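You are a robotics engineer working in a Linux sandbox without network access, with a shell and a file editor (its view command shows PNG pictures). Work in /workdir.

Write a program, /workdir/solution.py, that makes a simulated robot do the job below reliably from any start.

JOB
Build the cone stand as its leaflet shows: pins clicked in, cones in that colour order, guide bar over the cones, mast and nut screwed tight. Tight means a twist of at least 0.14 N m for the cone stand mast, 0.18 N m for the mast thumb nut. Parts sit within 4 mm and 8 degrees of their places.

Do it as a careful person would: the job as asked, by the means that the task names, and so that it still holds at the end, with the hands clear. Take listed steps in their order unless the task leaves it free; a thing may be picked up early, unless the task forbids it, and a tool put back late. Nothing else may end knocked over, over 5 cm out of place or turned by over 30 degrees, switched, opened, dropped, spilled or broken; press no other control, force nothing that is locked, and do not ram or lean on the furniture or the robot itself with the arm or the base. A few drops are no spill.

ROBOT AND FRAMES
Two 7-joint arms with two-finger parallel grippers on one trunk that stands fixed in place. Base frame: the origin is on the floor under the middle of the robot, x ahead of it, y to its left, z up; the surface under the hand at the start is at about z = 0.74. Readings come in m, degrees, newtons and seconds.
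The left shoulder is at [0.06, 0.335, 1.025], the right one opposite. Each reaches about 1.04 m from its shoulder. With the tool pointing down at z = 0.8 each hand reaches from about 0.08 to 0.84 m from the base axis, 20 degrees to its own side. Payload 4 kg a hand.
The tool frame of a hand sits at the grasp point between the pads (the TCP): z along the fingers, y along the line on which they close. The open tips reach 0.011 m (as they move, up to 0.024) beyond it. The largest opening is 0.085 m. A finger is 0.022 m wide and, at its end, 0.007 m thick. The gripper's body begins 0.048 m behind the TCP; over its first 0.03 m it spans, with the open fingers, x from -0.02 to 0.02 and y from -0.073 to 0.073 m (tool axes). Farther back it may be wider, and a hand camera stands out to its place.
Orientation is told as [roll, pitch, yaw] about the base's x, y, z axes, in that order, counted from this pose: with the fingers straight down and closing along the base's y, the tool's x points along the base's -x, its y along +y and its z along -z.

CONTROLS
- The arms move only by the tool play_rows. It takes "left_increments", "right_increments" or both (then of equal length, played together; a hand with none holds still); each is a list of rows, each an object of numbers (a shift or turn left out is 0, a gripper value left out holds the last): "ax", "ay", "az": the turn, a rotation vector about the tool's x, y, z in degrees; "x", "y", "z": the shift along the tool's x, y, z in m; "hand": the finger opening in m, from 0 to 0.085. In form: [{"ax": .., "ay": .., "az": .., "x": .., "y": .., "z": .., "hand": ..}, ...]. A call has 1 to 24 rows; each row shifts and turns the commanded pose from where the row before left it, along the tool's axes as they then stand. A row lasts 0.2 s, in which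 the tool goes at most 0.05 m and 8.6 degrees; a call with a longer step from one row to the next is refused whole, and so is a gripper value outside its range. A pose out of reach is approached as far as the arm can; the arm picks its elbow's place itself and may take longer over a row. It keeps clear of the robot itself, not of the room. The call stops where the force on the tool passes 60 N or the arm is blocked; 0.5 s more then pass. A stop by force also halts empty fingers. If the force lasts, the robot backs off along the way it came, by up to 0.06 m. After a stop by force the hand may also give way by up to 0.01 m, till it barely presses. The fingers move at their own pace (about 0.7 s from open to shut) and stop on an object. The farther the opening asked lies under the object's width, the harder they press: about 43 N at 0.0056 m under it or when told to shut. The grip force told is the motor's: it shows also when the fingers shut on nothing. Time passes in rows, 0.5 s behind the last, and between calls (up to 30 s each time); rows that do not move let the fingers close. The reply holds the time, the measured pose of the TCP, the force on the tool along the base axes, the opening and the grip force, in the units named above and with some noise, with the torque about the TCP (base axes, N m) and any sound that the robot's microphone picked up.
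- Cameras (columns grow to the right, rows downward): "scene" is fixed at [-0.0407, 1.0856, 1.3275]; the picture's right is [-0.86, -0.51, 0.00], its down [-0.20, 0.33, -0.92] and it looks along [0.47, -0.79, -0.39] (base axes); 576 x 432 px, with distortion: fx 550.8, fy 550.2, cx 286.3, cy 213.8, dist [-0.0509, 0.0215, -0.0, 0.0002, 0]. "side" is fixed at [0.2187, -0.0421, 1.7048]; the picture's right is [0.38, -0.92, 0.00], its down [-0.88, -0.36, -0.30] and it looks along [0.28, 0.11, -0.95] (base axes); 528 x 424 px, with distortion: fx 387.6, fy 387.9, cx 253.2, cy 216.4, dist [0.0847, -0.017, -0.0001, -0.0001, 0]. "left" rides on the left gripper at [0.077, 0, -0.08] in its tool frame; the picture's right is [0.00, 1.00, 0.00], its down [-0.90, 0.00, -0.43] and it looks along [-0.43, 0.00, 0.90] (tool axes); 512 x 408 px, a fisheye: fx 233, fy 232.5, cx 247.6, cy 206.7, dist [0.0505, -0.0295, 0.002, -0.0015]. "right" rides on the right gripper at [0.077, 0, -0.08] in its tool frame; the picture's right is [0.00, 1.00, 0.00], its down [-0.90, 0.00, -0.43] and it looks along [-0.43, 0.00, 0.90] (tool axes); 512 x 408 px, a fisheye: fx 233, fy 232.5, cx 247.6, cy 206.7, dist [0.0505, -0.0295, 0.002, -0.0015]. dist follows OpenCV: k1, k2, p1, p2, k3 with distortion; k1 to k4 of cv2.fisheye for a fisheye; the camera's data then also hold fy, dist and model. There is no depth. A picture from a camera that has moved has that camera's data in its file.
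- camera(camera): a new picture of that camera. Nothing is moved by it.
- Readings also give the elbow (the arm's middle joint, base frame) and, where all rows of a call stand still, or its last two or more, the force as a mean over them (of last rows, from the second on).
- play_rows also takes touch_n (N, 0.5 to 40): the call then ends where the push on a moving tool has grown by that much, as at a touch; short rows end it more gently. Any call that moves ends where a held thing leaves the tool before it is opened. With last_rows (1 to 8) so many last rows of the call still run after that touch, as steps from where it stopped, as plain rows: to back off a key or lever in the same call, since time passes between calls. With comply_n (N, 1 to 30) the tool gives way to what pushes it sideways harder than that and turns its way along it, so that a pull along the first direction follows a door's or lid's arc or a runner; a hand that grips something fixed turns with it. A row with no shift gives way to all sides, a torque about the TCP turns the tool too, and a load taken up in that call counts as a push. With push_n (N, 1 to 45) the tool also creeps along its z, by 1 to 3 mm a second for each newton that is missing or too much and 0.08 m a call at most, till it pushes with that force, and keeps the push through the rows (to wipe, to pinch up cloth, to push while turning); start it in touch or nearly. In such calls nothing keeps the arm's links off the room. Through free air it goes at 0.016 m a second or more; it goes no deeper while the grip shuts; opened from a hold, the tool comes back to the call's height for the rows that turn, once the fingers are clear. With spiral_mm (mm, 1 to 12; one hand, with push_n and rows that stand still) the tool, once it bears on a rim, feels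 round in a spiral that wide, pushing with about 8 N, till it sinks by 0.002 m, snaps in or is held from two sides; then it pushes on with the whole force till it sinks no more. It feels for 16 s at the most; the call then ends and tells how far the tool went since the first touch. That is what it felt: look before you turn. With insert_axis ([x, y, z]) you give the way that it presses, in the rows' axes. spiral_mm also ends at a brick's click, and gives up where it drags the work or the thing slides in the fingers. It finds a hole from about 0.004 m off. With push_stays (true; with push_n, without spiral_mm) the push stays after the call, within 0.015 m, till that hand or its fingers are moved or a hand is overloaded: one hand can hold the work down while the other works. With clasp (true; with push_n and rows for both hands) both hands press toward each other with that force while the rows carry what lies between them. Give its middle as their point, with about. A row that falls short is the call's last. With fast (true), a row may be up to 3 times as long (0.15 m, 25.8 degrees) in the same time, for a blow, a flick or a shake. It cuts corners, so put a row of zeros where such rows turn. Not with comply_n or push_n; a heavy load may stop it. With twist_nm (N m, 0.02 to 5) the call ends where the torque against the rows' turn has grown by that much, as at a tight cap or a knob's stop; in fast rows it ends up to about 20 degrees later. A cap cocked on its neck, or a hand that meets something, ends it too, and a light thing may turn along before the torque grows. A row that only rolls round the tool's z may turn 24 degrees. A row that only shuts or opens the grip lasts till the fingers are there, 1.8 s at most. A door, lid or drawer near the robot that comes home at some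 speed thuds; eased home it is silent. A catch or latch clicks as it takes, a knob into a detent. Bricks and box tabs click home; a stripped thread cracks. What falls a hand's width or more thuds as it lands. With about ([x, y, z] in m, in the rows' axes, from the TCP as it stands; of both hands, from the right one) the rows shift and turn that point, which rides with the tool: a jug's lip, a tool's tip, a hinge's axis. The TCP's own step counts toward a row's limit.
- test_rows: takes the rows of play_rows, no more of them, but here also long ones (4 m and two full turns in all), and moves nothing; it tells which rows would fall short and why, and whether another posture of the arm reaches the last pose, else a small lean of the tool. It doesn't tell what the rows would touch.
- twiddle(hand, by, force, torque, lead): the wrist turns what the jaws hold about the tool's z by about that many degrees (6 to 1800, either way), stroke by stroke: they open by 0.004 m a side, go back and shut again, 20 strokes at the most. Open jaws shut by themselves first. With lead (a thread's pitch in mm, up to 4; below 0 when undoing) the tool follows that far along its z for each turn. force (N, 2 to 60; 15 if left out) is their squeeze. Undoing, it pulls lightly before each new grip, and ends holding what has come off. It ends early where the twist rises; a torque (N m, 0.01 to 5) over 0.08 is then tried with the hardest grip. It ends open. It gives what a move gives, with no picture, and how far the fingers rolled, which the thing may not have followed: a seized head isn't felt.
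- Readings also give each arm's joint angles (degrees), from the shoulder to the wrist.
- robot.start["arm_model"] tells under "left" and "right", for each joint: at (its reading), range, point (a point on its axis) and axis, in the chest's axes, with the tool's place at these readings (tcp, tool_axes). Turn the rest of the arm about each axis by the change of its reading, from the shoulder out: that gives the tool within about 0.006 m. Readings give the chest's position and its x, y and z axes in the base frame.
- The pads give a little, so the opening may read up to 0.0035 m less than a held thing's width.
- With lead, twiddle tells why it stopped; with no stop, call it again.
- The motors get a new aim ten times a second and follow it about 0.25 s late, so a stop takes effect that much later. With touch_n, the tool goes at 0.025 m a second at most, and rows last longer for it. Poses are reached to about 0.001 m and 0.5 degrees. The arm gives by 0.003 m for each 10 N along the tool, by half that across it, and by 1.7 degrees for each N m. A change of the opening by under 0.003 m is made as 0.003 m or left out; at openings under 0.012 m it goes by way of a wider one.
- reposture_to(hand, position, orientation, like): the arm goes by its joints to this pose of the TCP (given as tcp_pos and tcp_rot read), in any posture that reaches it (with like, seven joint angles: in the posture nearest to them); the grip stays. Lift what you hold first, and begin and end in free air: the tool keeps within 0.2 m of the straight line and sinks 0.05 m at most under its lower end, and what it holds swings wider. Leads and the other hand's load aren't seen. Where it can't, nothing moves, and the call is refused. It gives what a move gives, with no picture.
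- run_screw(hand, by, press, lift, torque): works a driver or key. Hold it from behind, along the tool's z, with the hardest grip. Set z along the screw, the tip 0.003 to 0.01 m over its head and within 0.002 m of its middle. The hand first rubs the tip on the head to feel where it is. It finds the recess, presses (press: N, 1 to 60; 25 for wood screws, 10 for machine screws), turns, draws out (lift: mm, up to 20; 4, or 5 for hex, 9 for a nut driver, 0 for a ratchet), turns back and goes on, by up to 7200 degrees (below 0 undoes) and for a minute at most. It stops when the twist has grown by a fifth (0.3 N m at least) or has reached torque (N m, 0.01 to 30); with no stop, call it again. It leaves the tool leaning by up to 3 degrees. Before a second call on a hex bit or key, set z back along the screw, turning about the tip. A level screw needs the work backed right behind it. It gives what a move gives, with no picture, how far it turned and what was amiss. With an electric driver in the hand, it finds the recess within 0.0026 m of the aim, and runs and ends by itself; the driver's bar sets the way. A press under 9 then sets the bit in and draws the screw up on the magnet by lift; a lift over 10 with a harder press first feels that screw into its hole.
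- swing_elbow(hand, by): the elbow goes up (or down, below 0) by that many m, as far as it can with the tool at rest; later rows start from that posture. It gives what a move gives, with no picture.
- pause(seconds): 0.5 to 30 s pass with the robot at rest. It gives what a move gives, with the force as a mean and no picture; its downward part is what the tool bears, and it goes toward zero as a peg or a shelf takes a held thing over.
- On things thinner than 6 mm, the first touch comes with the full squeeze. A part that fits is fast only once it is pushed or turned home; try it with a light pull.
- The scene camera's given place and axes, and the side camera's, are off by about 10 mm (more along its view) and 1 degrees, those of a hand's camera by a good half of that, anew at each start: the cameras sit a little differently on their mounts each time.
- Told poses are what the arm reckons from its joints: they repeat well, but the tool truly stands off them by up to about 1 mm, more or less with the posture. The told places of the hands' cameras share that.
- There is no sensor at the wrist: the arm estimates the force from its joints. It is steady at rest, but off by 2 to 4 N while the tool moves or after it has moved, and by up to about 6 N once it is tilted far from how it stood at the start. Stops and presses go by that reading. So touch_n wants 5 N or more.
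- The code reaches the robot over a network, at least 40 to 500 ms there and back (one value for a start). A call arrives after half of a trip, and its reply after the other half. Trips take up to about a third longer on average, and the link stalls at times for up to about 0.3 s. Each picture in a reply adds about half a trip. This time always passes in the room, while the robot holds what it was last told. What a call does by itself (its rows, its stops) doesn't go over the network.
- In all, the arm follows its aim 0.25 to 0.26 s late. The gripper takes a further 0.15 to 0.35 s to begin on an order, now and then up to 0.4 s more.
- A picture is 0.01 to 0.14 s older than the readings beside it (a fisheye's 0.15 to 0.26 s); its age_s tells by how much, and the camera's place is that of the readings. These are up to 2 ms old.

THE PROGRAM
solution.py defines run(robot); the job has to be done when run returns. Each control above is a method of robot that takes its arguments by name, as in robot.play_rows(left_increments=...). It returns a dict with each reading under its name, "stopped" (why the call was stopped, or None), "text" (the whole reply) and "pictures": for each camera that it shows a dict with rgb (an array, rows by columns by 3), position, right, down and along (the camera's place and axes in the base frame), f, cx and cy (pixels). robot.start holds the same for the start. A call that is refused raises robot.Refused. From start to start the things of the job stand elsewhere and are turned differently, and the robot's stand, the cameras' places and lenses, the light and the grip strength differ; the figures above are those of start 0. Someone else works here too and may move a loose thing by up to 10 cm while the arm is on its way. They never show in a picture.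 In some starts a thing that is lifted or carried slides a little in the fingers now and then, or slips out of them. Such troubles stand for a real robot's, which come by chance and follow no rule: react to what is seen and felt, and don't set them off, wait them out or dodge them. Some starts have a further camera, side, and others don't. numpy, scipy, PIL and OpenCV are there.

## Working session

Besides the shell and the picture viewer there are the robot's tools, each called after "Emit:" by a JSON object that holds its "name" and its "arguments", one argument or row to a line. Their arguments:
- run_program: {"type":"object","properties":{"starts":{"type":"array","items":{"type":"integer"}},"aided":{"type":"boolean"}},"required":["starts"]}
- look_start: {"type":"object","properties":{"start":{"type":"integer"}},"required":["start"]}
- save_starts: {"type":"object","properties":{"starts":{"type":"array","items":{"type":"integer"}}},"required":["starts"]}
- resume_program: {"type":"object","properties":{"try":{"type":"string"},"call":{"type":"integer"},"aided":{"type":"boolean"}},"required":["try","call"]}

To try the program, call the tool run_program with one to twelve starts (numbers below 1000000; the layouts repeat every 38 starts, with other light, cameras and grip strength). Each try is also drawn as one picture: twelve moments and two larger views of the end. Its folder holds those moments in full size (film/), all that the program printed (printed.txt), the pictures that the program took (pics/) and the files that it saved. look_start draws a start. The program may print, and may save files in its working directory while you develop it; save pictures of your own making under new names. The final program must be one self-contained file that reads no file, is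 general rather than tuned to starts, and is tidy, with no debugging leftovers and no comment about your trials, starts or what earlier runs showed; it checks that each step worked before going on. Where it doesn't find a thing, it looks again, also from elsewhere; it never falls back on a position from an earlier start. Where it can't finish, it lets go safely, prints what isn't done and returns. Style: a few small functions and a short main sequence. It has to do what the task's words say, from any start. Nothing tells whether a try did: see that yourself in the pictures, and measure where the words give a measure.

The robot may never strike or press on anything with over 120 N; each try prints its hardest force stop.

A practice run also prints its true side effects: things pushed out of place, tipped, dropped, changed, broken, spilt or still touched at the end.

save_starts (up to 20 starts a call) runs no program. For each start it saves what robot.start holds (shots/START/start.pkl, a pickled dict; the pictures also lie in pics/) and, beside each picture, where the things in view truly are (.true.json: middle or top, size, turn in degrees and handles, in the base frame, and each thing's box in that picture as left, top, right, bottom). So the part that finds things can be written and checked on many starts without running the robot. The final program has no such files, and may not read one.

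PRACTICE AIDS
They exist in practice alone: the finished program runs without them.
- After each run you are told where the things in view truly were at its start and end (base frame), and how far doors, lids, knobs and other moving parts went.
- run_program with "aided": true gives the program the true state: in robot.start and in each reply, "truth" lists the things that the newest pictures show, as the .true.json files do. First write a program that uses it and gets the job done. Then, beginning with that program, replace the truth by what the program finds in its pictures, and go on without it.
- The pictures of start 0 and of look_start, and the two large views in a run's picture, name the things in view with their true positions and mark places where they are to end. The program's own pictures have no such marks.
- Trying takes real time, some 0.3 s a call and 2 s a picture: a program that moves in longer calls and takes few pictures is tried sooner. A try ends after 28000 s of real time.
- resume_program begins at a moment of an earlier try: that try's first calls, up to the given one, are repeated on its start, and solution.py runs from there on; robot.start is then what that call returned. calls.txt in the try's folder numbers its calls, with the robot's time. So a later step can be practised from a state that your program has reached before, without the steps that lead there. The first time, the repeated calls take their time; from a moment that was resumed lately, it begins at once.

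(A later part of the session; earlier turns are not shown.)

```bash
cd /workdir && cat src/60_job*
```

```text
# ---------------------------------------------------------------- the steps

SURVEY = np.array([(0.47, 0.18, 1.07, -160, 0), (0.52, 0.16, 1.07, -90, 15), (0.47, 0.22, 1.07, -20, 5),
                   (0.66, 0.16, 1.07, -10, 25), (0.55, 0.12, 1.07, 75, 15)])


class Job:
    def __init__(self, robot):
        self.hands = [Hand(robot, "left"), Hand(robot, "right")]
        self.scene = Scene(robot, self.hands)
        self.tried = []  # the hands and leans taken so far in this step
        self.random, self.aside = np.random.default_rng(0), 0  # to look from elsewhere for what wasn't found

    def way(self, hand, goal):
        balls = laden_balls(hand.pose, hand.opening, hand.held)
        return route(hand, hand.pose, goal, balls, self.scene.known(but=hand.held))

    def travel(self, hand, goal):
        """Brings a hand to a pose, with the other hand out of the way."""
        for other in self.hands:
            if other is not hand and np.linalg.norm(other.pose[:3] - other.rest[:3]) > 0.05:
                self.park(other)
        if hand.twisted() and not hand.held:
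            self.park(hand)
        poses = self.way(hand, goal)
        if poses is None:
            raise Setback(f"the {hand.name} hand finds no clear way")
        hand.go(*poses)
        hand.hover = goal[2]

    def park(self, hand):
        aside = np.r_[hand.rest[:3], hand.pose[3:]]
        for goal in (aside, hand.rest)[::1 if hand.twisted() else -1]:
            poses = self.way(hand, goal)
            if poses is not None:
                hand.move(*poses)
                break
        if np.linalg.norm(hand.pose[:3] - hand.rest[:3]) > 0.1:
            raise Setback(f"the {hand.name} hand can't get out of the way")
        if hand.twisted():
            note("UNTWIST", hand.name, hand.joints)  # dev
            hand.untwist()
            note("   ->", hand.joints, hand.pose)  # dev

    def survey(self):
        """Looks over the table from high up till all the kit is found, and at what has fallen from close by."""
        views = []
        for _ in range(2):
            for hand in sorted(self.hands, key=lambda hand: -np.linalg.norm(hand.pose[:3] - hand.rest[:3])):
                for pose in [] if hand.held else (SURVEY + self.aside) * [1, hand.side, 1, hand.side, 1]:
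                    if hand.strain(pose) < 1:
                        self.travel(hand, pose)
                        views.append(self.scene.look(hand, "survey"))
            missing = self.scene.take_stock(views)
            if not missing:
                break
            self.aside = self.random.uniform((-0.03, -0.05, -0.08, -20, 0), (0.08, 0.15, 0, 20, 0))
        else:
            raise Setback(f"the {missing[0].kind} is nowhere to be seen")
        self.aside = 0
        for thing in self.scene.loose():
            if thing.fallen:
                self.scene.measure_fallen(thing, self.look_round(thing), views)
        note("stock", [(t.kind, error(t)) for t in self.scene.known()])  # dev
        return views

    def look_round(self, thing):
        """Pictures of a thing from close by and from all sides, by both hands."""
        views, middle = [], thing.world(UP[:3] * thing.height / 2)
        for hand in [hand for hand in self.hands if not hand.held]:
            for turn in (120, 40, -40, -120):
                poses = np.array([np.r_[middle[:2] + back * (hand.shoulder[:2] - middle[:2]), z,
                                        hand.bearing(middle) + turn * hand.side, 0]
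                                  for back in np.arange(0, 0.4, 0.04) for z in (0.86, 0.9, 0.94)])
                clear = clearance(poses, hand_balls(hand.opening), self.scene.known())
                for pose in poses[(hand.strain(poses) < 0.97) & (clear > 0.03)][:1]:
                    if self.way(hand, pose) is not None:
                        self.travel(hand, pose)
                        views.append(self.scene.look(hand, "calibrate"))
        return views

    def prepare(self):
        """Finds the kit, and from close views of the base how the cameras truly sit."""
        for hand in self.hands:
            hand.go(np.r_[hand.pose[:2], 1.08, hand.pose[3:]])
        self.scene.calibrate(self.survey() + self.look_round(self.scene.base))
        note("mounts", np.array(self.scene.mounts) * [57, 57, 57, 1e3, 1e3, 1e3], self.scene.cone_order)  # dev

    def confirm(self, hand, thing):
        gone = self.scene.confirm(self.scene.look(hand, "confirm " + thing.kind), thing.root())
        if gone:
            raise Setback(f"the {gone[0].kind} has been moved")

    def pick(self, hand, thing, hold, heading):
        """Takes the thing and lifts it clear of its seat."""
        self.tried.append((hand, hold.lean))
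        pose = hand_pose(thing.pose, hold, heading)
        self.travel(hand, pose + UP * max(over(thing, pose), min(TRAVEL - pose[2], 0.1)))
        hand.grip(hold.opening)
        self.confirm(hand, thing)
        pose = hand_pose(thing.pose, hold, heading)
        hand.go(pose + UP * over(thing, pose), within=0.001)
        self.confirm(hand, thing)
        if hold.turn is not None or thing.lying():
            heading += (thing.pose[3] - heading + 90) % 180 - 90
        pose = hand_pose(thing.pose, hold, heading)
        if hand.lower(pose + UP * 0.001, touch=8) > 0.004:
            raise Setback(f"the fingers met something at the {thing.kind}")
        hand.go(pose, within=0.0008)
        hand.grip(0)
        if not -0.004 < hand.opening - hold.width < 0.003:
            note("opening", hand.opening)  # dev
            if thing.seat and hand.opening < hold.width / 2:
                thing.seat, thing.lost = None, True
            raise Setback(f"the fingers missed the {thing.kind}")
        hand.take(thing, hold)
        self.scene.look(hand, "gripped")  # dev
        hand.move(pose + UP * 0.015, step=0.008)
        hand.go(pose + UP * 0.04)
        self.scene.look(hand, "lifted")  # dev

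    def fetch(self, thing, goal, rise):
        """Picks the thing up so that it can be taken to the goal, if need be by way of a better place on the table."""
        for _ in range(5):
            others = self.scene.known(but=thing)
            takes = list(grasps(self.hands, thing, others, self.tried))
            cost, hand, hold, heading = plan_transfer(thing, takes, goal, rise, others)
            awkward = cost + 20 * (thing.fallen and thing.kind not in BLOCK_SEATS)
            relay_cost, spot, first = plan_relay(self.hands, thing, takes if awkward > 12 else [], goal, rise, others)
            if relay_cost + 5 < awkward:
                note("relay", thing.kind, round(cost, 1), round(relay_cost, 1), spot, first[0].name, first[1].offset, first[1].lean, first[2])  # dev
                self.pick(first[0], thing, *first[1:])
                self.set_down(first[0], spot)
                self.tried = []
            elif cost < np.inf:
                note("plan", thing.kind, round(cost, 1), hand.name, hold.offset[2].round(3), hold.lean, heading, hand.joints)  # dev
                self.pick(hand, thing, hold, heading)
                return hand
            elif not self.push_free(thing):
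                break
        raise Setback(f"no hand can bring the {thing.kind}")

    def push_free(self, thing):
        """Pushes a fallen thing out of a tight spot and looks where it lies then. Tells if there was a way to."""
        stroke = thing.fallen and plan_push(self.hands, thing, self.scene.known(but=thing))
        if not stroke:
            return False
        hand, start, end = stroke
        note("push", thing.kind, thing.pose, hand.name, start, end)  # dev
        hand.grip(0)
        self.travel(hand, start + UP * 0.06)
        hand.go(start + UP * 0.02, within=0.001)
        if hand.lower(start) < 0.004:
            hand.move(np.r_[end[:2], start[2:]], step=0.005, touch_n=7)
        note("pushed", hand.pose, hand.reply["stopped"])  # dev
        self.scene.look(hand, "fitted pushed")  # dev
        hand.go(hand.pose + UP * 0.06)
        thing.lost = True
        self.survey()
        return True

    def carry(self, hand, goal, rise):
        """Brings the held thing to so far over the goal, and tells the heading that it took for it."""
        others = self.scene.known(but=hand.held)
        headings, costs = rate_headings(hand, Thing(hand.held.kind, goal), hand.hold, rise, others)
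        for i in np.argsort(costs + abs(headings - hand.pose[3]) / 200)[:4]:
            pose = hand_pose(goal, hand.hold, headings[i]) + UP * rise
            if costs[i] < np.inf and self.way(hand, pose) is not None:
                self.travel(hand, pose)
                return headings[i]
        raise Setback(f"the {hand.name} hand can't bring the {hand.held.kind} to its place")

    def set_down(self, hand, spot):
        """Puts the held thing on the table, and looks where it has come to rest."""
        pose = hand_pose(spot, hand.hold, self.carry(hand, spot, 0.06))
        hand.go(pose + UP * 0.03)
        self.scene.look(hand, "lowering")  # dev
        hand.lower(pose - UP * 0.008)
        note("set down", round((hand.pose[2] - pose[2]) * 1000, 1))  # dev
        thing = hand.held
        self.release(hand)
        self.scene.look(hand, "fitted down")  # dev
        thing.pose, thing.laid = spot.copy(), axes(*spot[3:])[:, 2]
        thing.fallen, thing.lost = thing.lying(), thing.lying() and thing.kind != "nut"
        self.survey()

    def put_aside(self, hand):
        """Puts the held thing on a free spot, upright if the grip allows; a mast or pin is laid down."""
        thing, others = hand.held, self.scene.known(but=hand.held)
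        attitudes = [*ATTITUDES[thing.kind][::-1], (thing.height, 180)]
        if thing.kind in BLOCK_SEATS:
            attitudes = [(LYING[thing.kind][0], min(max(69 - hand.hold.lean, 51 + hand.hold.lean), 90))]
        for (z, lean), heading in product(attitudes, range(0, 360, 45)):
            for spot in free_spots(thing, (TABLE + z, heading, lean), others):
                if (rate_headings(hand, Thing(thing.kind, spot), hand.hold, 0.06, others)[1] < 9).any():
                    return self.set_down(hand, spot)

    def release(self, hand):
        thing = hand.let_go()
        hand.grip(hand.hold.opening)
        hand.go(hand.pose + UP * over(thing, hand.pose))

    def feel_rim(self, hand, seated, rim, aside):
        """Sets the held part down just beside its seat, and tells how much higher than thought the hand is then."""
        beside = seated + np.r_[aside, rim, 0, 0]
        hand.go(np.r_[beside[:2], hand.pose[2], beside[3:]])
        higher = hand.lower(beside - UP * 0.012) - 0.012
        note("rim", round(higher * 1000, 1))  # dev
        if higher < -0.009:
            raise Setback(f"the {hand.held.kind} doesn't meet its seat")
        return higher

    def peck(self, hand, aim, rim, count, spacing):
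        """Lowers the held part where it meets its seat, and further to each side till it sinks in. Tells if it did."""
        depth = np.clip(rim / 2, 0.0028, 0.008)
        for number in range(count):
            spot = aim + np.r_[spacing * np.sqrt(number) * axes(137.5 * number)[:, 0], 0, 0]
            hand.rise_to(aim[2] + 0.005)
            hand.go(spot + UP * 0.005, within=0.0008)
            hand.lower(spot - UP * (rim + 0.008))
            if 0.0004 < aim[2] - hand.pose[2] < depth:
                hand.lower(spot - UP * (rim + 0.008), touch=10)
            note("peck", number, (hand.pose - aim)[:3] * 1000)  # dev
            if aim[2] - hand.pose[2] > depth:
                return True
        return False

    def spiral(self, hand, aim):
        """Slides the held stud round on the base till it sinks in. Tells if it did."""
        hand.rise_to(aim[2] + 0.005)
        hand.go(aim + UP * 0.005)
        hand.lower(aim - UP * 0.012)
        hand.play([{}] * 2, push_n=8, spiral_mm=6, insert_axis=(-hand.axes[2]).tolist())
        note("spiral", (hand.pose - aim)[:3] * 1000, hand.reply["stopped"])  # dev
        return aim[2] - hand.pose[2] > 0.0042

    def find_hole(self, hand, seated, rim):
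        """Feels the held stud into its hole in the base, and rights the part if it has pivoted in the fingers."""
        inward = self.scene.base.pose[:2] - seated[:2]
        aim = seated + UP * (rim + self.feel_rim(hand, seated, rim, 0.008 * inward / np.linalg.norm(inward)))
        if not (self.peck(hand, aim, 0.005, 36, 0.0007) or self.spiral(hand, aim)):
            raise Setback(f"the {hand.held.kind} doesn't find its hole")
        ahead = axes(seated[3])[:, 0]
        pivoted = (seated - hand.pose)[:3] @ ahead
        if abs(pivoted) > 0.002:
            hand.shift(ahead * (pivoted - 0.002 * np.sign(pivoted)))

    def slip_on(self, hand, seated, rim):
        """Lowers the held part all the way over its post."""
        if rim < 0.01:
            seated = seated + UP * self.feel_rim(hand, seated, rim, 0.006 * axes(seated[3])[:2, 1])
        if not self.peck(hand, seated + UP * rim, rim, *((12, 0.0022) if rim > 0.05 else (40, 0.0007))):
            raise Setback(f"the {hand.held.kind} doesn't find its post")
        for touch in (8, 12):
            if hand.pose[2] > seated[2] + 0.002:
                hand.lower(np.r_[(seated if rim > 0.05 else hand.pose)[:2], seated[2] - 0.009, seated[3:]], touch)
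                note("deeper", touch, (hand.pose - seated)[:3] * 1000)  # dev
        if hand.pose[2] > seated[2] + 0.007:
            raise Setback(f"the {hand.held.kind} doesn't go down on its post")
        if hand.held.kind == "nut" and hand.pose[2] < seated[2] - 0.003:
            hand.held.pose = hand.held.flipped()
            hand.take(hand.held, hand.hold)
            raise Setback("the nut is upside down, for its thread doesn't catch")

    def press(self, hand, most):
        """Presses down till a little after a snap or till the hand has sunk so far, and eases off. Tells if it snapped."""
        start, pressed, snapped = hand.pose.copy(), np.zeros(3), 0
        for _ in range(22):
            shift = np.r_[start[:2] - hand.pose[:2], -0.003]
            hand.shift(shift, np.zeros(3))
            pressed += shift
            snapped += bool(snapped or "snap" in hand.reply["text"])
            if snapped > 2 or hand.force[2] > 48 or hand.pose[2] < start[2] - most:
                break
        note("click", snapped, (hand.pose - start)[:3] * 1000, hand.force)  # dev
        hand.shift(*[(UP[:3] * (hand.pose[2] - start[2]) - pressed) / 2] * 2)
        return snapped > 0

    def press_top(self, hand, pin):
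        """Clicks a pin in with the lowest edge of the shut fingertips, for it has slid between them."""
        heading, lean = hand.pose[3:]
        behind = 0.011 * (np.sin(np.radians(lean)) - np.sign(round(lean)) * np.cos(np.radians(lean)))
        pose = np.r_[pin.pose[:3] - behind * axes(heading)[:, 0], heading, lean] + UP * (pin.height + pad_corner(lean))
        hand.go(pose + UP * 0.02, within=0.001)
        hand.grip(0)
        met = hand.lower(pose - UP * 0.006) > 0.003
        note("top", met, (hand.pose - pose)[:3] * 1000)  # dev
        home = met and (self.press(hand, 0.012) or hand.pose[2] < pose[2] + 0.002)
        hand.go(pose + UP * 0.02)
        if not home:
            pin.seat, pin.lost = None, True
            raise Setback("the pin doesn't click in")

    def fit(self, kind, hole, z, rim):
        """Puts a part of this kind on its seat, z over the table, which it meets so much higher, and lets go."""
        base = self.scene.base
        seat, rise = (*hole, z, -90), rim + (0.024 if kind in BLOCK_SEATS else 0.014)  # a stud may slide in the grip
        for thing in self.scene.loose():
            fell_into_place = np.linalg.norm((thing.pose - base.place(*seat))[:3]) < 0.008
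            if thing.kind == kind and kind not in BLOCK_SEATS and fell_into_place:
                return self.scene.seat(thing, seat)
        hand = next((hand for hand in self.hands if hand.held), None)
        hand = hand or self.fetch(self.scene.next_part(kind), base.place(*seat), rise)
        thing, heading = hand.held, self.carry(hand, base.place(*seat), rise)
        self.confirm(hand, base)
        note("   joints", hand.pose, hand.joints)  # dev
        seated = hand_pose(base.place(*seat), hand.hold, heading)
        if kind in ("mast", "pin"):
            self.find_hole(hand, seated, rim)
        else:
            self.slip_on(hand, seated, rim)
        home = kind != "pin" or self.press(hand, 0.01)
        self.scene.look(hand, "seated")  # dev
        self.release(hand)
        self.scene.seat(thing, seat)
        if not home:
            self.press_top(hand, thing)
        self.scene.look(hand, "fitted " + kind)  # dev

    def plan_strokes(self, thing, width, low):
        """The hand, hold and first and last heading for the longest strokes round an upright part."""
        others = [other for other in self.scene.known(but=thing) if other.kind != "bar"]
        for lean, least in ((0, 120), (10, 100), (18, 90), (25, 80), (32, 50)):
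            for hand in sorted(self.hands, key=lambda hand: np.linalg.norm(hand.shoulder - thing.pose[:3])):
                hold = hold_at(thing, width, low, lean)
                headings, costs = rate_headings(hand, thing, hold, 0, others)
                headings = headings[(costs < 4) & (abs(headings - hand.bearing(thing.pose)) < 145)]
                longest = max(np.split(headings, np.flatnonzero(np.diff(headings) > 10) + 1), key=len)
                if len(longest) and longest[-1] - longest[0] >= least:
                    return hand, hold, longest[-1], longest[0]
        raise Setback(f"no hand can turn the {thing.kind}")

    def screw(self, kind, grip, degrees, pitch, tight):
        """Turns the part in strokes till it has gone so many degrees in all; if tight, till its twist stops it."""
        thing = self.scene.fitted(kind)
        hand, hold, first, last = self.plan_strokes(thing, *grip)
        note("strokes", hand.name, hold.lean, first, last, hand.joints)  # dev
        middle = hand_pose(thing.pose, hold, (first + last) / 2)
        self.travel(hand, middle + UP * over(thing, middle))
        hand.grip(hold.width + 0.012)
        self.confirm(hand, thing)
        if hand.lower(hand_pose(thing.pose, hold, middle[3])) > 0.004:
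            raise Setback(f"the fingers met something at the {kind}")
        stops = 0
        while (stops < 2 and thing.turned < degrees + 900) if tight else thing.turned < degrees - 10:
            start = hand_pose(thing.pose, hold, first) - UP * pitch * min(thing.turned, degrees) / 360
            hand.go(start, within=0.001)
            hand.grip(0)
            if abs(hand.opening - hold.width) > 0.004:
                raise Setback(f"the fingers missed the {kind}")
            ending = tight and thing.turned > degrees - 60
            sweep = min(first - last, max(degrees - 50 - thing.turned, 60) if tight else degrees - thing.turned)
            count = int(sweep / (5 if ending else 8.4 if hold.lean else 20)) + 1
            stroke = [row(turn=-sweep / count * tool_axes(start)[2])] * count
            stopped = hand.play(stroke, about=[0, 0, PAD], twist_nm=0.3)
            done = first - hand.pose[3]
            thing.turned += done
            note("  stroke", round(thing.turned), round(done), hand.opening, hand.reply[hand.name + "_grasp_force"], hand.reply[hand.name + "_torque"], bool(stopped), "crack" in hand.reply["text"], hand.joints)  # dev
            stops = stops + 1 if stopped and thing.turned > degrees else 0
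            hand.grip(hold.width + 0.012)
            if not hold.lean and done > 20:
                hand.play([row(turn=[0, 0, -done / count])] * count)
        hand.go(np.r_[hand.pose[:3], middle[3:]])
        hand.go(hand.pose + UP * over(thing, hand.pose))
        self.scene.look(hand, "stroke")  # dev
        if tight and stops < 2:
            raise Setback(f"the {kind} doesn't get tight")

    def square_bar(self):
        """Shuts the jaws round the bar's stem where it should lie, which turns it over the cones."""
        bar = self.scene.fitted("bar")
        options = []
        for hand in self.hands:
            for lean in (0, 15, 25, 35):
                for hold in (bar_hold(True, lean, 0), bar_hold(True, lean, 180)):
                    headings, costs = rate_headings(hand, bar, hold, 0.035, self.scene.known(but=bar))
                    options += [(cost + LEANS[lean], hand, hand_pose(bar.pose, hold, heading))
                                for heading, cost in zip(headings, costs) if cost < np.inf]
        if not options:
            raise Setback("no hand can reach the guide bar")
        _, hand, pose = min(options, key=lambda option: option[0])
        note("square", hand.name, pose)  # dev
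        self.travel(hand, pose + UP * 0.035)
        hand.grip(0.045)
        self.scene.look(hand, "square")  # dev
        if hand.lower(pose) > 0.004:
            raise Setback("the fingers met something at the guide bar")
        hand.go(pose, within=0.0006)
        hand.grip(0)
        hand.grip(0.03)
        hand.go(pose + UP * 0.035)
        self.scene.look(hand, "squared")  # dev

    def inspect(self):
        """Looks whether the cones and the bar still sit in their places."""
        missing = self.scene.missed([self.scene.fitted(kind) for kind in (*COLOURS, "bar")], self.survey())
        if missing:
            raise Setback(f"the {missing[0].kind} isn't in its place")

    def back_off(self, hand):
        if not hand.held and hand.opening < 0.06:
            hand.grip(max(hand.opening, 0.01) + 0.012)
        hand.rise_to(hand.hover)

    def recover(self, failures):
        """After a setback, gets the hands clear, finds what was lost, and puts a held part down for a new grip."""
        for hand in self.hands:
            self.back_off(hand)
        for thing in self.scene.loose():
            thing.lost = thing.fallen
        self.survey()
        for hand in self.hands:
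            if hand.held and (hand.held.kind not in BLOCK_SEATS or failures > 1):
                self.put_aside(hand)

    def attempt(self, step, *args):
        self.tried, reason = [], None
        for failures in range(7):
            try:
                if failures:
                    print(f"Trying again because {reason}.")
                    self.recover(failures)
                return step(*args)
            except Setback as setback:
                note("SETBACK", setback, [hand.joints for hand in self.hands])  # dev
                reason = str(setback)
        raise Setback(reason)

    def withdraw(self):
        """Puts down whatever is held and takes the hands away from the work."""
        for action in (self.back_off, lambda hand: hand.held and self.put_aside(hand), self.park):
            for hand in self.hands:
                with suppress(Setback):
                    action(hand)


def steps(job):
    yield "finding the kit", job.prepare
    yield "setting the mast in", job.fit, "mast", MAST_HOLE, 0.011, 0.005
    yield "screwing the mast tight", job.screw, "mast", COLLAR, 1450, 0.00125, True
    for number, hole in enumerate(PIN_HOLES, 1):
        yield f"pin {number}", job.fit, "pin", hole, 0.006, 0.010
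    for number, hole in enumerate(PIN_HOLES, 1):
        yield f"holder {number}", job.fit, "holder", hole, 0.016, 0.070
    for colour, hole in zip(job.scene.cone_order, PIN_HOLES):
        yield f"the {colour} cone", job.fit, colour, hole, 0.021, 0.065
    yield "the guide bar", job.fit, "bar", MAST_HOLE, 0.206, 0.026
    yield "setting the nut on", job.fit, "nut", MAST_HOLE, 0.224, 0.008
    yield "running the nut down", job.screw, "nut", GRIPS["nut"][0], 2040, 0.001, False
    yield "turning the bar over the cones", job.square_bar
    yield "screwing the nut tight", job.screw, "nut", GRIPS["nut"][0], 2190, 0.001, True
    yield "the last look", job.inspect


def run(robot):
    job = Job(robot)
    remaining = steps(job)
    for name, *step in remaining:
        try:
            job.attempt(*step)
        except Setback as setback:
            print(f"Stopped because {setback}. Not done:", ", ".join([name, *(later[0] for later in remaining)]))
    job.withdraw()
```

```bash
cd /workdir && cat src/30_hand.py src/40_eyes.py
```

```text
# ---------------------------------------------------------------- the hands

PAD = 0.012  # from the TCP to the middle of the pad ends
UPPER_ARM, FOREARM, HAND_LENGTH = 0.4208, 0.3143, 0.3095 + PAD
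PAD_BALLS = 20

# How a hand holds a part: where the pad ends are from its foot (forward, left, up), the hand's lean
# while the part is upright, the part's width, the hand's heading less the part's if that matters,
# and how wide the jaws open round it.
Hold = namedtuple("Hold", "offset lean width turn opening")


def tool_axes(poses):
    return axes(poses[..., 3], poses[..., 4]) * [1, -1, -1]


def hand_balls(opening):
    """Balls (x, y, z, radius) in the tool's axes that fill the hand; the pads come first."""
    gap = 500 * opening
    rods = [((x, side * (gap + 5), 6), (x, side * (gap + 5), -22), 5) for side in (-1, 1) for x in (-6, 6)]
    links = [(gap + 14, -34), (gap + 26, -40), (53 + gap / 4, -76), (32, -100), (14, -80), (gap + 14, -34)]
    rods += [((x, side * a[0], a[1]), (x, side * b[0], b[1]), 10)
             for side in (-1, 1) for x in (-9, 9) for a, b in zip(links, links[1:])]
    rods += [((0, -22, z), (0, 22, z), 19) for z in (-80, -100)]
    rods += [((0, 0, -130), (0, 0, -160), 41), ((0, 0, -190), (0, 0, -330), 47)]
    rods += [((-52, -8, z), (-52, 8, z), 17) for z in (-124, -146)]
    rods += [((77, 0, -113), (84, 0, -116), 19), ((70, 0, -122), (40, 0, -134), 14)]
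    rods += [((x, -36, -171), (x, 36, -171), 17) for x in (50, 68)]
    return np.array([[*point, radius] for a, b, radius in rods for point in spaced(a, b, 1.4 * radius)]) / 1000


def row(shift=(0, 0, 0), turn=(0, 0, 0)):
    return dict(zip(("x", "y", "z", "ax", "ay", "az"), np.round([*shift, *turn], 6).tolist()))


class Hand:
    def __init__(self, robot, name):
        self.robot, self.name = robot, name
        self.side = 1 if name == "left" else -1
        self.shoulder = np.array([0.06, 0.335 * self.side, 1.025])
        self.rest = np.array([0.43, 0.53 * self.side, 1.09, 0, 0])
        self.held, self.hold, self.mount = None, None, np.zeros(6)
        self.hover = 1.08  # the height at which its last way through free air ended
        self.read(robot.start)

    def read(self, reply):
        self.reply = reply
        self.axes = Rotation.from_euler("xyz", reply[self.name + "_tcp_rot"], degrees=True).as_matrix() * [-1, 1, -1]
        self.tcp = np.array(reply[self.name + "_tcp_pos"])
        self.force = np.array(reply[self.name + "_contact_force"])
        self.opening = reply[self.name + "_grip_width"]
        self.joints = reply[self.name + "_joint angles"]
        heading = np.degrees(np.arctan2(self.axes[0, 1], -self.axes[1, 1]))
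        wound = self.bearing(self.tcp) - self.side * self.joints[6]
        lean = np.degrees(np.arctan2(self.axes[2, 0], -self.axes[2, 2]))
        self.pose = np.r_[self.tcp + PAD * self.axes[:, 2], heading + 360 * round((wound - heading) / 360), lean]
        if self.held:
            turn, tilt = self.hold.turn or 0, lean - self.hold.lean
            foot = self.pose[:3] - axes(heading, tilt) @ self.hold.offset
            self.held.pose = np.r_[foot, heading - turn, tilt * np.cos(np.radians(turn))]

    def take(self, thing, hold):
        """Notes how the thing, where it is now, lies in the shut fingers."""
        tilt = thing.pose[4] * np.cos(np.radians(thing.pose[3] - self.pose[3]))
        offset = (self.pose[:3] - thing.pose[:3]) @ axes(self.pose[3], tilt) * [1, 0, 1]
        self.held, self.hold = thing, hold._replace(offset=offset, lean=self.pose[4] - tilt)
        thing.seat, thing.held, thing.laid = None, True, np.zeros(3)
        self.read(self.reply)

    def bearing(self, points):
        return np.degrees(np.arctan2(points[..., 1] - self.shoulder[1], points[..., 0] - self.shoulder[0]))

    def strain(self, poses):
        """How near the arm, elbow up, is to the end of its reach or of a joint, or to upright; 1 is the end."""
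        tool = tool_axes(poses)
        wrist = poses[..., :3] - HAND_LENGTH * tool[..., 2]
        length = np.linalg.norm(wrist - self.shoulder, axis=-1)
        slope = np.degrees(np.arcsin((wrist[..., 2] - self.shoulder[2]) / length))
        upper, fore = (np.degrees(np.arccos(np.clip((length ** 2 + a ** 2 - b ** 2) / (2 * length * a), -1, 1)))
                       for a, b in ((UPPER_ARM, FOREARM), (FOREARM, UPPER_ARM)))
        seen = np.swapaxes(axes(self.bearing(wrist), slope - fore), -1, -2) @ tool
        swivel, bend, roll = np.degrees([np.arctan2(seen[..., 1, 2], -seen[..., 2, 2]),
                                         np.arccos(np.clip(seen[..., 0, 2], -1, 1)),
                                         np.arctan2(seen[..., 0, 1], seen[..., 0, 0])])
        roll = roll + 360 * np.round((poses[..., 3] - self.bearing(wrist) - roll) / 360)
        return np.max([abs(length - 0.498) / 0.218, (slope + upper - 30) / 52,
                       abs(swivel) / 130, abs(bend - 64) / 48, abs(roll) / 166], axis=0)

    def play(self, rows, **options):
        """Plays the rows and tells why they were stopped, if so."""
        for first in range(0, len(rows), 24):
            try:
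                self.read(self.robot.play_rows(**{self.name + "_increments": rows[first:first + 24]}, **options))
            except self.robot.Refused as refusal:
                raise Setback(f"a move of the {self.name} hand was refused: {refusal}") from refusal
            stopped = self.reply["stopped"]
            if stopped and not options: note("STOPPED", self.reply["time"], stopped, self.pose, self.force)  # dev
            if self.held and (self.opening < self.hold.width / 2 or "left the tool" in (stopped or "")):
                thing = self.let_go()
                thing.lost = True
                raise Setback(f"the {thing.kind} slipped out of the fingers")
            if stopped:
                return stopped
        return None

    def move(self, *poses, step=0.04, **options):
        rows, last, tcp, tool = [], self.pose, self.tcp, self.axes
        for pose in poses:
            count = int(max(np.linalg.norm(pose[:3] - last[:3]) / step, np.linalg.norm(pose[3:] - last[3:]) / 7.8)) + 1
            for between in np.linspace(last, pose, count + 1)[1:]:
                new_tool = tool_axes(between)
                new_tcp = between[:3] - PAD * new_tool[:, 2]
                rows.append(row((new_tcp - tcp) @ tool, Rotation.from_matrix(tool.T @ new_tool).as_rotvec(degrees=True)))
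                tcp, tool = new_tcp, new_tool
            last = pose
        return self.play(rows, **options)

    def go(self, *poses, within=0.003):
        """Moves through free air and makes sure that the hand arrives."""
        for _ in range(3):
            stopped = self.move(*poses)
            off, turned = np.linalg.norm(self.pose[:3] - poses[-1][:3]), abs(self.pose[3:] - poses[-1][3:]).max()
            if stopped or off > 0.015 or turned > 5:
                note("HELD UP", stopped, self.pose, poses[-1], self.joints, [l for l in self.reply['text'].splitlines() if 'reach' in l])  # dev
                raise Setback(f"the {self.name} hand was held up on its way")
            if off < within and turned < 1000 * within:
                return
            poses = poses[-1:]

    def shift(self, *shifts, **options):
        return self.play([row(np.array(shift) @ self.axes) for shift in shifts], **options)

    def rise_to(self, z):
        if self.pose[2] < z - 0.001:
            self.shift(*np.diff(spaced(self.pose[2], z, 0.02))[:, None] * UP[:3])

    def lower(self, pose, touch=7):
        """Goes down to the pose till it touches something, and tells how far above it the hand is."""
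        stopped = self.move(pose, step=0.005, touch_n=touch)
        left = self.pose[2] - pose[2]
        if left > 0.0015 and not stopped:
            self.shift(UP[:3] * left)
        return left

    def let_go(self):
        thing, self.held = self.held, None
        thing.held = False
        return thing

    def grip(self, opening):
        self.play([{"hand": float(opening)}])

    def twisted(self):
        """Whether the shoulder or the wrist has flipped, or the elbow has swung far out of the arm's upright plane."""
        plane = axes(self.bearing(self.pose[:3] - HAND_LENGTH * self.axes[:, 2]))
        aside = (self.reply[self.name + "_elbow"] - self.shoulder) @ plane[:, 1]
        return min(self.joints[1], self.joints[5]) < 0 or abs(aside) > 0.12

    def untwist(self):
        """At the resting pose, brings the arm into its plain posture."""
        aside = -self.side * float(self.bearing(self.rest))
        try:
            self.read(self.robot.reposture_to(hand=self.name, position=(self.rest + PAD * UP)[:3].tolist(),
                                              orientation=[0, 0, 180], like=[aside, 15, 0, 80, 0, 85, -aside]))
        except self.robot.Refused:
            self.read(self.robot.swing_elbow(hand=self.name, by=0.3))


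# ---------------------------------------------------------------- seeing

# The colour of each kind against the table, in logarithms: red over green, green over blue, least and most brightness.
TINTS = {"base": (0.6, 0.05, -1.1, -0.2), "print": (0.6, 0.05, -2, -0.7), "block": (0.31, 0.38, -1.0, -0.2),
         "orange": (0.62, 0.7, -1.3, 0), "teal": (-0.76, 0, -1.3, 0), "pink": (0.44, -0.14, -0.6, 0.2),
         "nut": (0.25, 0.7, -1.4, 0.4), "pin": (0.02, 0.01, 0.22, 9), "bar": (0, -0.05, -9, -0.8),
         "holder": (0, -0.04, -9, -1.2), "mast": (0, -0.04, -9, -1.2), "frame": (0.4, 0.5, -1.0, 0)}
CELL = 0.004
GRID = np.mgrid[0.15:1.1:CELL, -0.6:0.6:CELL].transpose(1, 2, 0)
REACH = 0.95
HIDDEN = 9.0
MOUNT_FREEDOM = (0.012, 0.012, 0.012, 0.005, 0.005, 0.015)  # how far a camera may sit off, in radians and metres
RISES = np.arange(0, 0.033, CELL)  # how much higher than on the bare table a fallen thing may lie


def tinted(thing):
    """The slabs of a thing that have its colour."""
    return thing.slabs[:1 if thing.kind in COLOURS else 2 if thing.kind == "mast" else None]


def sample(image, pixels, outside=0.0, how=cv2.INTER_LINEAR):
    pixels = pixels.astype(np.float32).reshape(len(pixels), -1, 2)
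    return cv2.remap(image, pixels, None, how, borderValue=outside)


def mounted(seen, mount):
    """Points in a camera's told axes, put right by the turn and shift by which it truly sits off."""
    return seen + np.cross(mount[..., :3], seen) + mount[..., 3:]


class View:
    """A picture from a hand's camera: its colours, measured against the table around them, and how streaky it is."""

    def __init__(self, hand, picture):
        self.picture, self.name, self.mount = picture, hand.name, hand.mount
        self.axes = np.array([picture["right"], picture["down"], picture["along"]]).T
        balls = hand_balls(hand.opening)
        balls = balls[(balls[:, 0] < 0.03) & (balls[:, 2] > -0.105)]
        self.fingers = hand.pose[:3] + balls[:, :3] @ hand.axes.T, balls[:, 3]
        smooth = cv2.GaussianBlur(picture["rgb"].astype(np.float32), (0, 0), 0.6)
        red, green, blue = np.log(smooth + 6).transpose(2, 0, 1)
        light = (red + green + blue) / 3
        colours, self.plain = self.balanced(np.dstack([red - green, green - blue, light]))
        self.colours = np.dstack([colours, cv2.GaussianBlur(abs(cv2.Laplacian(light, -1, ksize=3)), (0, 0), 1)])

    def blind(self):
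        """The pixels that show the fingers or nothing."""
        picture, centres = self.picture, self.seen(self.fingers[0])
        blind = np.ones(picture["rgb"].shape[:2], np.uint8)
        cv2.circle(blind, (int(picture["cx"]), int(picture["cy"])), int(1.06 * picture["f"]), 0, -1)
        for pixel, size in zip(self.pixels(centres), self.fingers[1] / np.linalg.norm(centres, axis=1)):
            cv2.circle(blind, pixel.astype(int), int(1.3 * picture["f"] * size + 2), 1, -1)
        return blind

    def balanced(self, colours):
        """The colours less that of the table nearby, and the pixels that look like bare table."""
        grid = np.mgrid[0.25:0.9:0.01, -0.4:0.4:0.01, TABLE:1].transpose(1, 2, 3, 0).reshape(-1, 3)
        pixels, blind = self.pixels(self.seen(grid)), self.blind()
        table = sample(colours, pixels)[sample(blind, pixels, 1) == 0]
        colours = colours - np.median(table[table[:, 2] >= np.median(table[:, 2])], axis=0)
        usual, grey = np.zeros_like(colours), np.hypot(colours[..., 0], colours[..., 1]) < 0.1
        for darker in (0.8, 0.2):
            plain = grey & ((usual - colours)[..., 2] < darker) & (blind == 0)
            sums = cv2.GaussianBlur(np.dstack([colours * plain[..., None], plain]).astype(np.float32), (0, 0), 14)
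            usual = sums[..., :3] / (sums[..., 3:] + 0.02)
        return colours - usual, plain

    def seen(self, points):
        return mounted((points - self.picture["position"]) @ self.axes, self.mount)

    def pixels(self, seen):
        picture, aside = self.picture, np.linalg.norm(seen[..., :2], axis=-1, keepdims=True) + 1e-9
        angle = np.minimum(np.arctan2(aside, seen[..., 2:]), 1.5)
        bent = angle * np.polyval([*picture["dist"][3::-1], 1], angle ** 2)
        return seen[..., :2] / aside * bent * (picture["f"], picture["fy"]) + (picture["cx"], picture["cy"])

    def cover(self, things):
        """For each pixel, how high the known thing is that it shows, and that thing's number, from 1."""
        cover = np.zeros((*self.colours.shape[:2], 2), np.float32)
        lines = []
        for number, thing in enumerate(things, 1):
            for slab in thing.slabs:
                points = thing.world(rings(slab, 0.02, 0.01 if thing.kind == "leaflet" else 0.003, 16))
                lines += zip(points[..., 2].mean(1), [number] * len(points), self.pixels(self.seen(points)))
        for height, number, line in sorted(lines, key=lambda line: line[0]):
            cv2.fillPoly(cover, [np.round(8 * line).astype(np.int32)], (height, number), shift=3)
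        cover[self.blind() > 0] = HIDDEN, 0
        return cover


def likeness(colours, kind):
    """How much colours look like this kind of thing: 1 for its own, 0 for that of the table."""
    red, blue, least, most = TINTS[kind]

    def off(colours):
        shade = colours[..., 2] - np.clip(colours[..., 2], least, most)
        return np.sqrt((colours[..., 0] - red) ** 2 + (colours[..., 1] - blue) ** 2 + (0.6 * shade) ** 2)

    chrome = np.clip(1.3 * colours[..., 3] - 0.15, 0, 0.5) if kind == "mast" else 0
    return np.maximum(1 - off(colours) / off(np.zeros(3)), chrome).astype(np.float32)


def overhead(layers, height):
    """A map of a measure at this height; it is high only where all pictures that see the place agree."""
    count, total, squares = 0.5, 0, 1e-6
    for view, measure, cover in layers:
        pixels = view.pixels(view.seen(np.dstack([GRID, np.full(GRID.shape[:2], height)])))
        visible = sample(cover, pixels, HIDDEN, cv2.INTER_NEAREST) < height - 0.003
        values = visible * sample(measure, pixels)
        count, total, squares = count + visible, total + values, squares + values ** 2
    return (total / count * (total ** 2 / squares / count) ** 1.5).astype(np.float32)


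def table_top(views):
    """The cells of the grid that lie on the table and within reach."""
    plain = overhead([(view, view.plain.astype(np.float32), view.blind()) for view in views], TABLE) > 0.3
    _, patches = cv2.connectedComponents(cv2.erode(plain.astype(np.uint8), np.ones((5, 5))))
    largest = patches == np.bincount(patches[patches > 0], minlength=2).argmax()
    corners = cv2.boxPoints(cv2.minAreaRect(cv2.findNonZero(largest.astype(np.uint8))))
    return cv2.fillConvexPoly(np.zeros(plain.shape), corners.round().astype(np.int32), 1) * (GRID[..., 0] < REACH)


def search(model, views, things, table):
    """Moves the model across the table to where it best explains the pictures, and tells how well it does."""
    layers = []
    for view in views:
        cover = view.cover(things)
        alike = [thing.kind in SCENERY or TINTS[thing.kind] == TINTS[model.kind] for thing in things]
        alike = np.array([False, *alike])[cover[..., 1].astype(int)]
        like = likeness(view.colours, model.kind)
        like = 2 * like ** 3 if model.kind == "mast" else like
        layers.append((view, like, cover[..., 0] + np.float32(HIDDEN) * alike))
    shape = Thing(model.kind, model.pose * [0, 0, 1, 0, 1])
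    shape.slabs = tinted(shape)
    heights = shape.world(np.c_[shape.slabs[:, :2], shape.slabs[:, 4:6].mean(1)])[:2, 2]
    rises = RISES if model.fallen else [0]
    maps = [np.max([overhead(layers, height + rise) for rise in rises], axis=0) for height in heights]
    half = int(np.hypot(*shape.world(shape.skin()).T[:2]).max() / CELL) + 4
    cells = np.mgrid[-half:half + 1, -half:half + 1, :1].transpose(1, 2, 3, 0)[:, :, 0] * CELL
    best = -1
    for heading in range(0, 360, 3) if shape.pose[4] or shape.slabs[:, 2:4].any() else [0]:
        shape.pose[3] = heading
        distances = np.array([shape.distance(cells + height * UP[:3]) for height in heights])
        inside, around = distances < CELL / 2, (distances > 0.005) & (distances < 0.014)
        kernels = inside / inside.sum() - 1.2 * around / around.sum()
        score = table * sum(cv2.filter2D(level, -1, kernel) for level, kernel in zip(maps, kernels))
        if score.max() > best:
            best = score.max()
            model.pose[:4] = np.r_[GRID[np.unravel_index(score.argmax(), score.shape)], shape.pose[2:4]]
    return best


def glance(views, points, measure):
    """The mean of a measure of the colours that the pictures show at each of the points."""
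    total, count = 0, 1e-6
    for view in views:
        pixels = view.pixels(view.seen(points))
        visible = sample(view.blind(), pixels, 1) == 0
        total, count = total + visible * measure(sample(view.colours, pixels)), count + visible
    return (total / count).reshape(points.shape[:-1])


def prop_up(model, views):
    """Raises and tilts the model of a fallen thing to where the pictures show most of its colour."""
    skin = core(tinted(model))
    middle = model.world(skin.mean(0))
    tilts = range(-30, 31, 3) if model.lying() or model.kind == "bar" else [0]
    poses = np.array([model.pose + (0, 0, 0, 0, tilt) for tilt in tilts])
    poses[:, :3] = middle - axes(poses[:, 3], poses[:, 4]) @ skin.mean(0)
    poses = np.concatenate([poses + UP * rise for rise in RISES])
    points = poses[:, None, :3] + skin @ np.swapaxes(axes(poses[:, 3], poses[:, 4]), 1, 2)
    like = glance(views, points, lambda colours: likeness(colours, model.kind)).mean(1)
    model.pose = poses[(like - (points[..., 2].min(1) < TABLE - 0.003)).argmax()]


def mast_in_hand(view, hand):
    """How far the held mast has slid down and tilted in the fingers, by its dark foot, and how well that is seen."""
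    _, _, _, _, z0, z1, radius, _ = hand.held.slabs[0]
    sides = np.array([(0, side * radius, z) for side in (-1, 1) for z in spaced(z0 + 0.002, z1 - 0.002, 0.004)])
    ends = np.array([(x * radius, y * radius, z) for z in (z0, z1) for y in (-0.7, 0.7) for x in (-0.7, 0.7)])
    past = np.sign(ends[:, 2:] - (z0 + z1) / 2) * UP[:3] * 0.0015
    local = np.r_[sides * (1, 0.9, 1), sides * (1, 0.4, 1), ends - past, sides * (1, 1.1, 1), ends + past]
    slides, tilts = np.mgrid[-0.012:0.13:0.0015, -75:76].reshape(2, -1)
    turned = axes(hand.pose[3], hand.pose[4] - hand.hold.lean + tilts)
    points = hand.pose[:3] + (local - hand.hold.offset - slides[:, None, None] * UP[:3]) @ np.swapaxes(turned, 1, 2)
    dark = np.where(view.blind(), np.float32(0.5), likeness(view.colours * (1, 1, 1, 0), "mast"))
    inside, beside, beyond = np.split(sample(dark, view.pixels(view.seen(points))), [-len(sides) - 8, -8], axis=1)
    scores = inside.mean(1) - 0.6 * beside.mean(1) - 0.4 * beyond.reshape(-1, 4, 2).min(2).mean(1)
    best = scores.argmax()
    return slides[best], tilts[best], scores[best]


def silhouette(thing, eye):
    """Points of a thing's outline as seen from the eye, each with its tangent and outward way, in its own frame."""
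    eye, up, pieces = thing.local(eye), UP[:3], []
    for slab in tinted(thing):
        z0, z1, r0, r1 = slab[4:]
        inner, ways = rim(slab, 0.005, 40)
        low, high = inner + r0 * ways + z0 * up, inner + r1 * ways + z1 * up
        facing = ((eye - low) * (ways + up * (r0 - r1) / (z1 - z0))).sum(1) > 0
        for points, shown, out in ((low, eye[2] < z0, -up), (high, eye[2] > z1, up)):
            pieces.append(np.stack([points, np.cross(up, ways), ways + out], 1)[facing != shown])
        for i in [] if slab[2:4].any() else np.flatnonzero(facing != np.roll(facing, 1)):
            pieces.append(np.stack(np.broadcast_arrays(spaced(low[i], high[i], 0.003), high[i] - low[i], ways[i]), 1))
    return np.concatenate(pieces)


def edges(view, cover, thing, number, reach):
    """Looks for the thing's outline within so many pixels of where it should be.

    Gives the visible points of the outline, and for each the normal of the plane through the camera
    in which the edge was found, and how sure that edge is.
    """
    outline = silhouette(thing, view.picture["position"])
    points, focal = thing.world(outline[:, 0]), view.picture["f"]
    rays = view.seen(points)
    tangents, outwards = (view.seen(points + outline[:, i] @ axes(*thing.pose[3:]).T) - rays for i in (1, 2))
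    rays /= np.linalg.norm(rays, axis=1, keepdims=True)
    normals = np.cross(tangents, rays)
    normals *= (np.sign((normals * outwards).sum(1)) / (np.linalg.norm(normals, axis=1) + 1e-12))[:, None]
    steps = np.arange(-reach - 2, reach + 2.1, 0.5)
    pixels = view.pixels(rays[:, None] + steps[:, None] / focal * normals[:, None])
    height, shown = sample(cover, pixels[:, len(steps) // 2 + 5], (HIDDEN, 0), cv2.INTER_NEAREST)[:, 0].T
    visible = (shown != number) & (height < points[:, 2] + 0.003)
    colours = sample(view.colours, pixels)
    like = 2 * colours[..., 2] if thing.kind == "pin" else likeness(colours, thing.kind)
    strength = np.linalg.norm((colours[:, 5:-3] - colours[:, 3:-5]) * (1, 1, 0.5, 0), axis=-1)
    sure = np.maximum(like[:, :-8] - like[:, 8:], 0)
    peaks = (strength >= np.roll(strength, 1, 1)) & (strength >= np.roll(strength, -1, 1))
    merit = (peaks * sure * np.sqrt(strength) * np.exp(-(steps[4:-4] / reach) ** 2 / 2))[:, 1:-1]
    row, best = np.arange(len(points)), merit.argmax(1)
    before, peak, after = (strength[row, best + i] for i in range(3))
    offsets = steps[best + 5] + np.clip(0.25 * (after - before) / (2 * peak - before - after + 1e-6), -0.25, 0.25)
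    sure = np.minimum(sure[row, best + 1] / 0.4, 1) * (merit[row, best] > 0)
    return outline[visible, 0], (focal * normals - offsets[:, None] * rays)[visible], sure[visible]


def freedom(thing, views):
    """How far each part of a thing's pose may be off before it is seen. One picture can't tell a height."""
    return (0.004, 0.004, 0.003, 5, 3) if thing.fallen and len(views) > 1 else (0.003, 0.003, 1e-6, 2, 1e-4)


def adjust(subjects, views, things, reaches=(8, 5, 3, 2), mounts=()):
    """Fits the subjects' poses, and any camera mounts given, to their outlines in the pictures.

    Tells for each subject how many points of its outline were in sight, and what share of them was found.
    """
    things = subjects + [thing for thing in things if thing not in subjects]
    start = np.concatenate([thing.pose for thing in subjects] + list(mounts))
    start[5 * len(subjects):] = 0
    spread = np.concatenate([freedom(thing, views) for thing in subjects] + [MOUNT_FREEDOM] * len(mounts))
    for reach in reaches:
        found = []
        for view in views:
            cover = view.cover(things)
            found += [(i, view, *edges(view, cover, thing, i + 1, reach)) for i, thing in enumerate(subjects)]
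        counts = [len(entry[2]) for entry in found]
        owner = np.repeat([entry[0] for entry in found], counts)
        local, planes, sure = (np.concatenate([entry[i] for entry in found]) for i in (2, 3, 4))
        eyes, eye_axes, side = (np.repeat([get(entry[1]) for entry in found], counts, axis=0) for get in (
            lambda view: view.picture["position"], lambda view: view.axes, lambda view: view.name == "right"))

        def misses(pose_step=0, mount_step=0):
            poses = (np.array([thing.pose for thing in subjects]) + pose_step)[owner]
            points = poses[:, :3] + np.einsum("nij,nj->ni", axes(poses[:, 3], poses[:, 4]), local)
            seen = mounted(np.einsum("ni,nij->nj", points - eyes, eye_axes),
                           np.repeat([entry[1].mount for entry in found], counts, axis=0) + mount_step)
            return (planes * seen).sum(1) / np.linalg.norm(seen, axis=1)

        slopes, miss = np.zeros((len(owner), len(start))), misses()
        for i, step in enumerate(1e-5 * np.eye(5)):
            slopes[np.arange(len(owner)), 5 * owner + i] = (misses(pose_step=step) - miss) / 1e-5
        for i, step in enumerate(1e-5 * np.eye(6) if mounts else []):
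            slopes[np.arange(len(owner)), 5 * len(subjects) + 6 * side + i] = (misses(mount_step=step) - miss) / 1e-5
        now, change = np.concatenate([thing.pose for thing in subjects] + list(mounts)), np.zeros(len(start))
        for scale in reach * np.array([1, 0.5, 0.3, 0.25]):
            weighted = slopes.T * sure / (1 + ((miss + slopes @ change) / scale) ** 2)
            change = np.linalg.solve(weighted @ slopes + np.diag(spread ** -2.0),
                                     (start - now) / spread ** 2 - weighted @ miss)
        for values, step in zip([thing.pose for thing in subjects] + list(mounts),
                                np.split(change, np.cumsum([5] * len(subjects) + [6] * len(mounts)))):
            values += step
    counts = np.bincount(owner, minlength=len(subjects))
    agree = sure / (1 + (miss + slopes @ change) ** 4)
    return counts, np.bincount(owner, agree, len(subjects)) / np.maximum(counts, 1)
```

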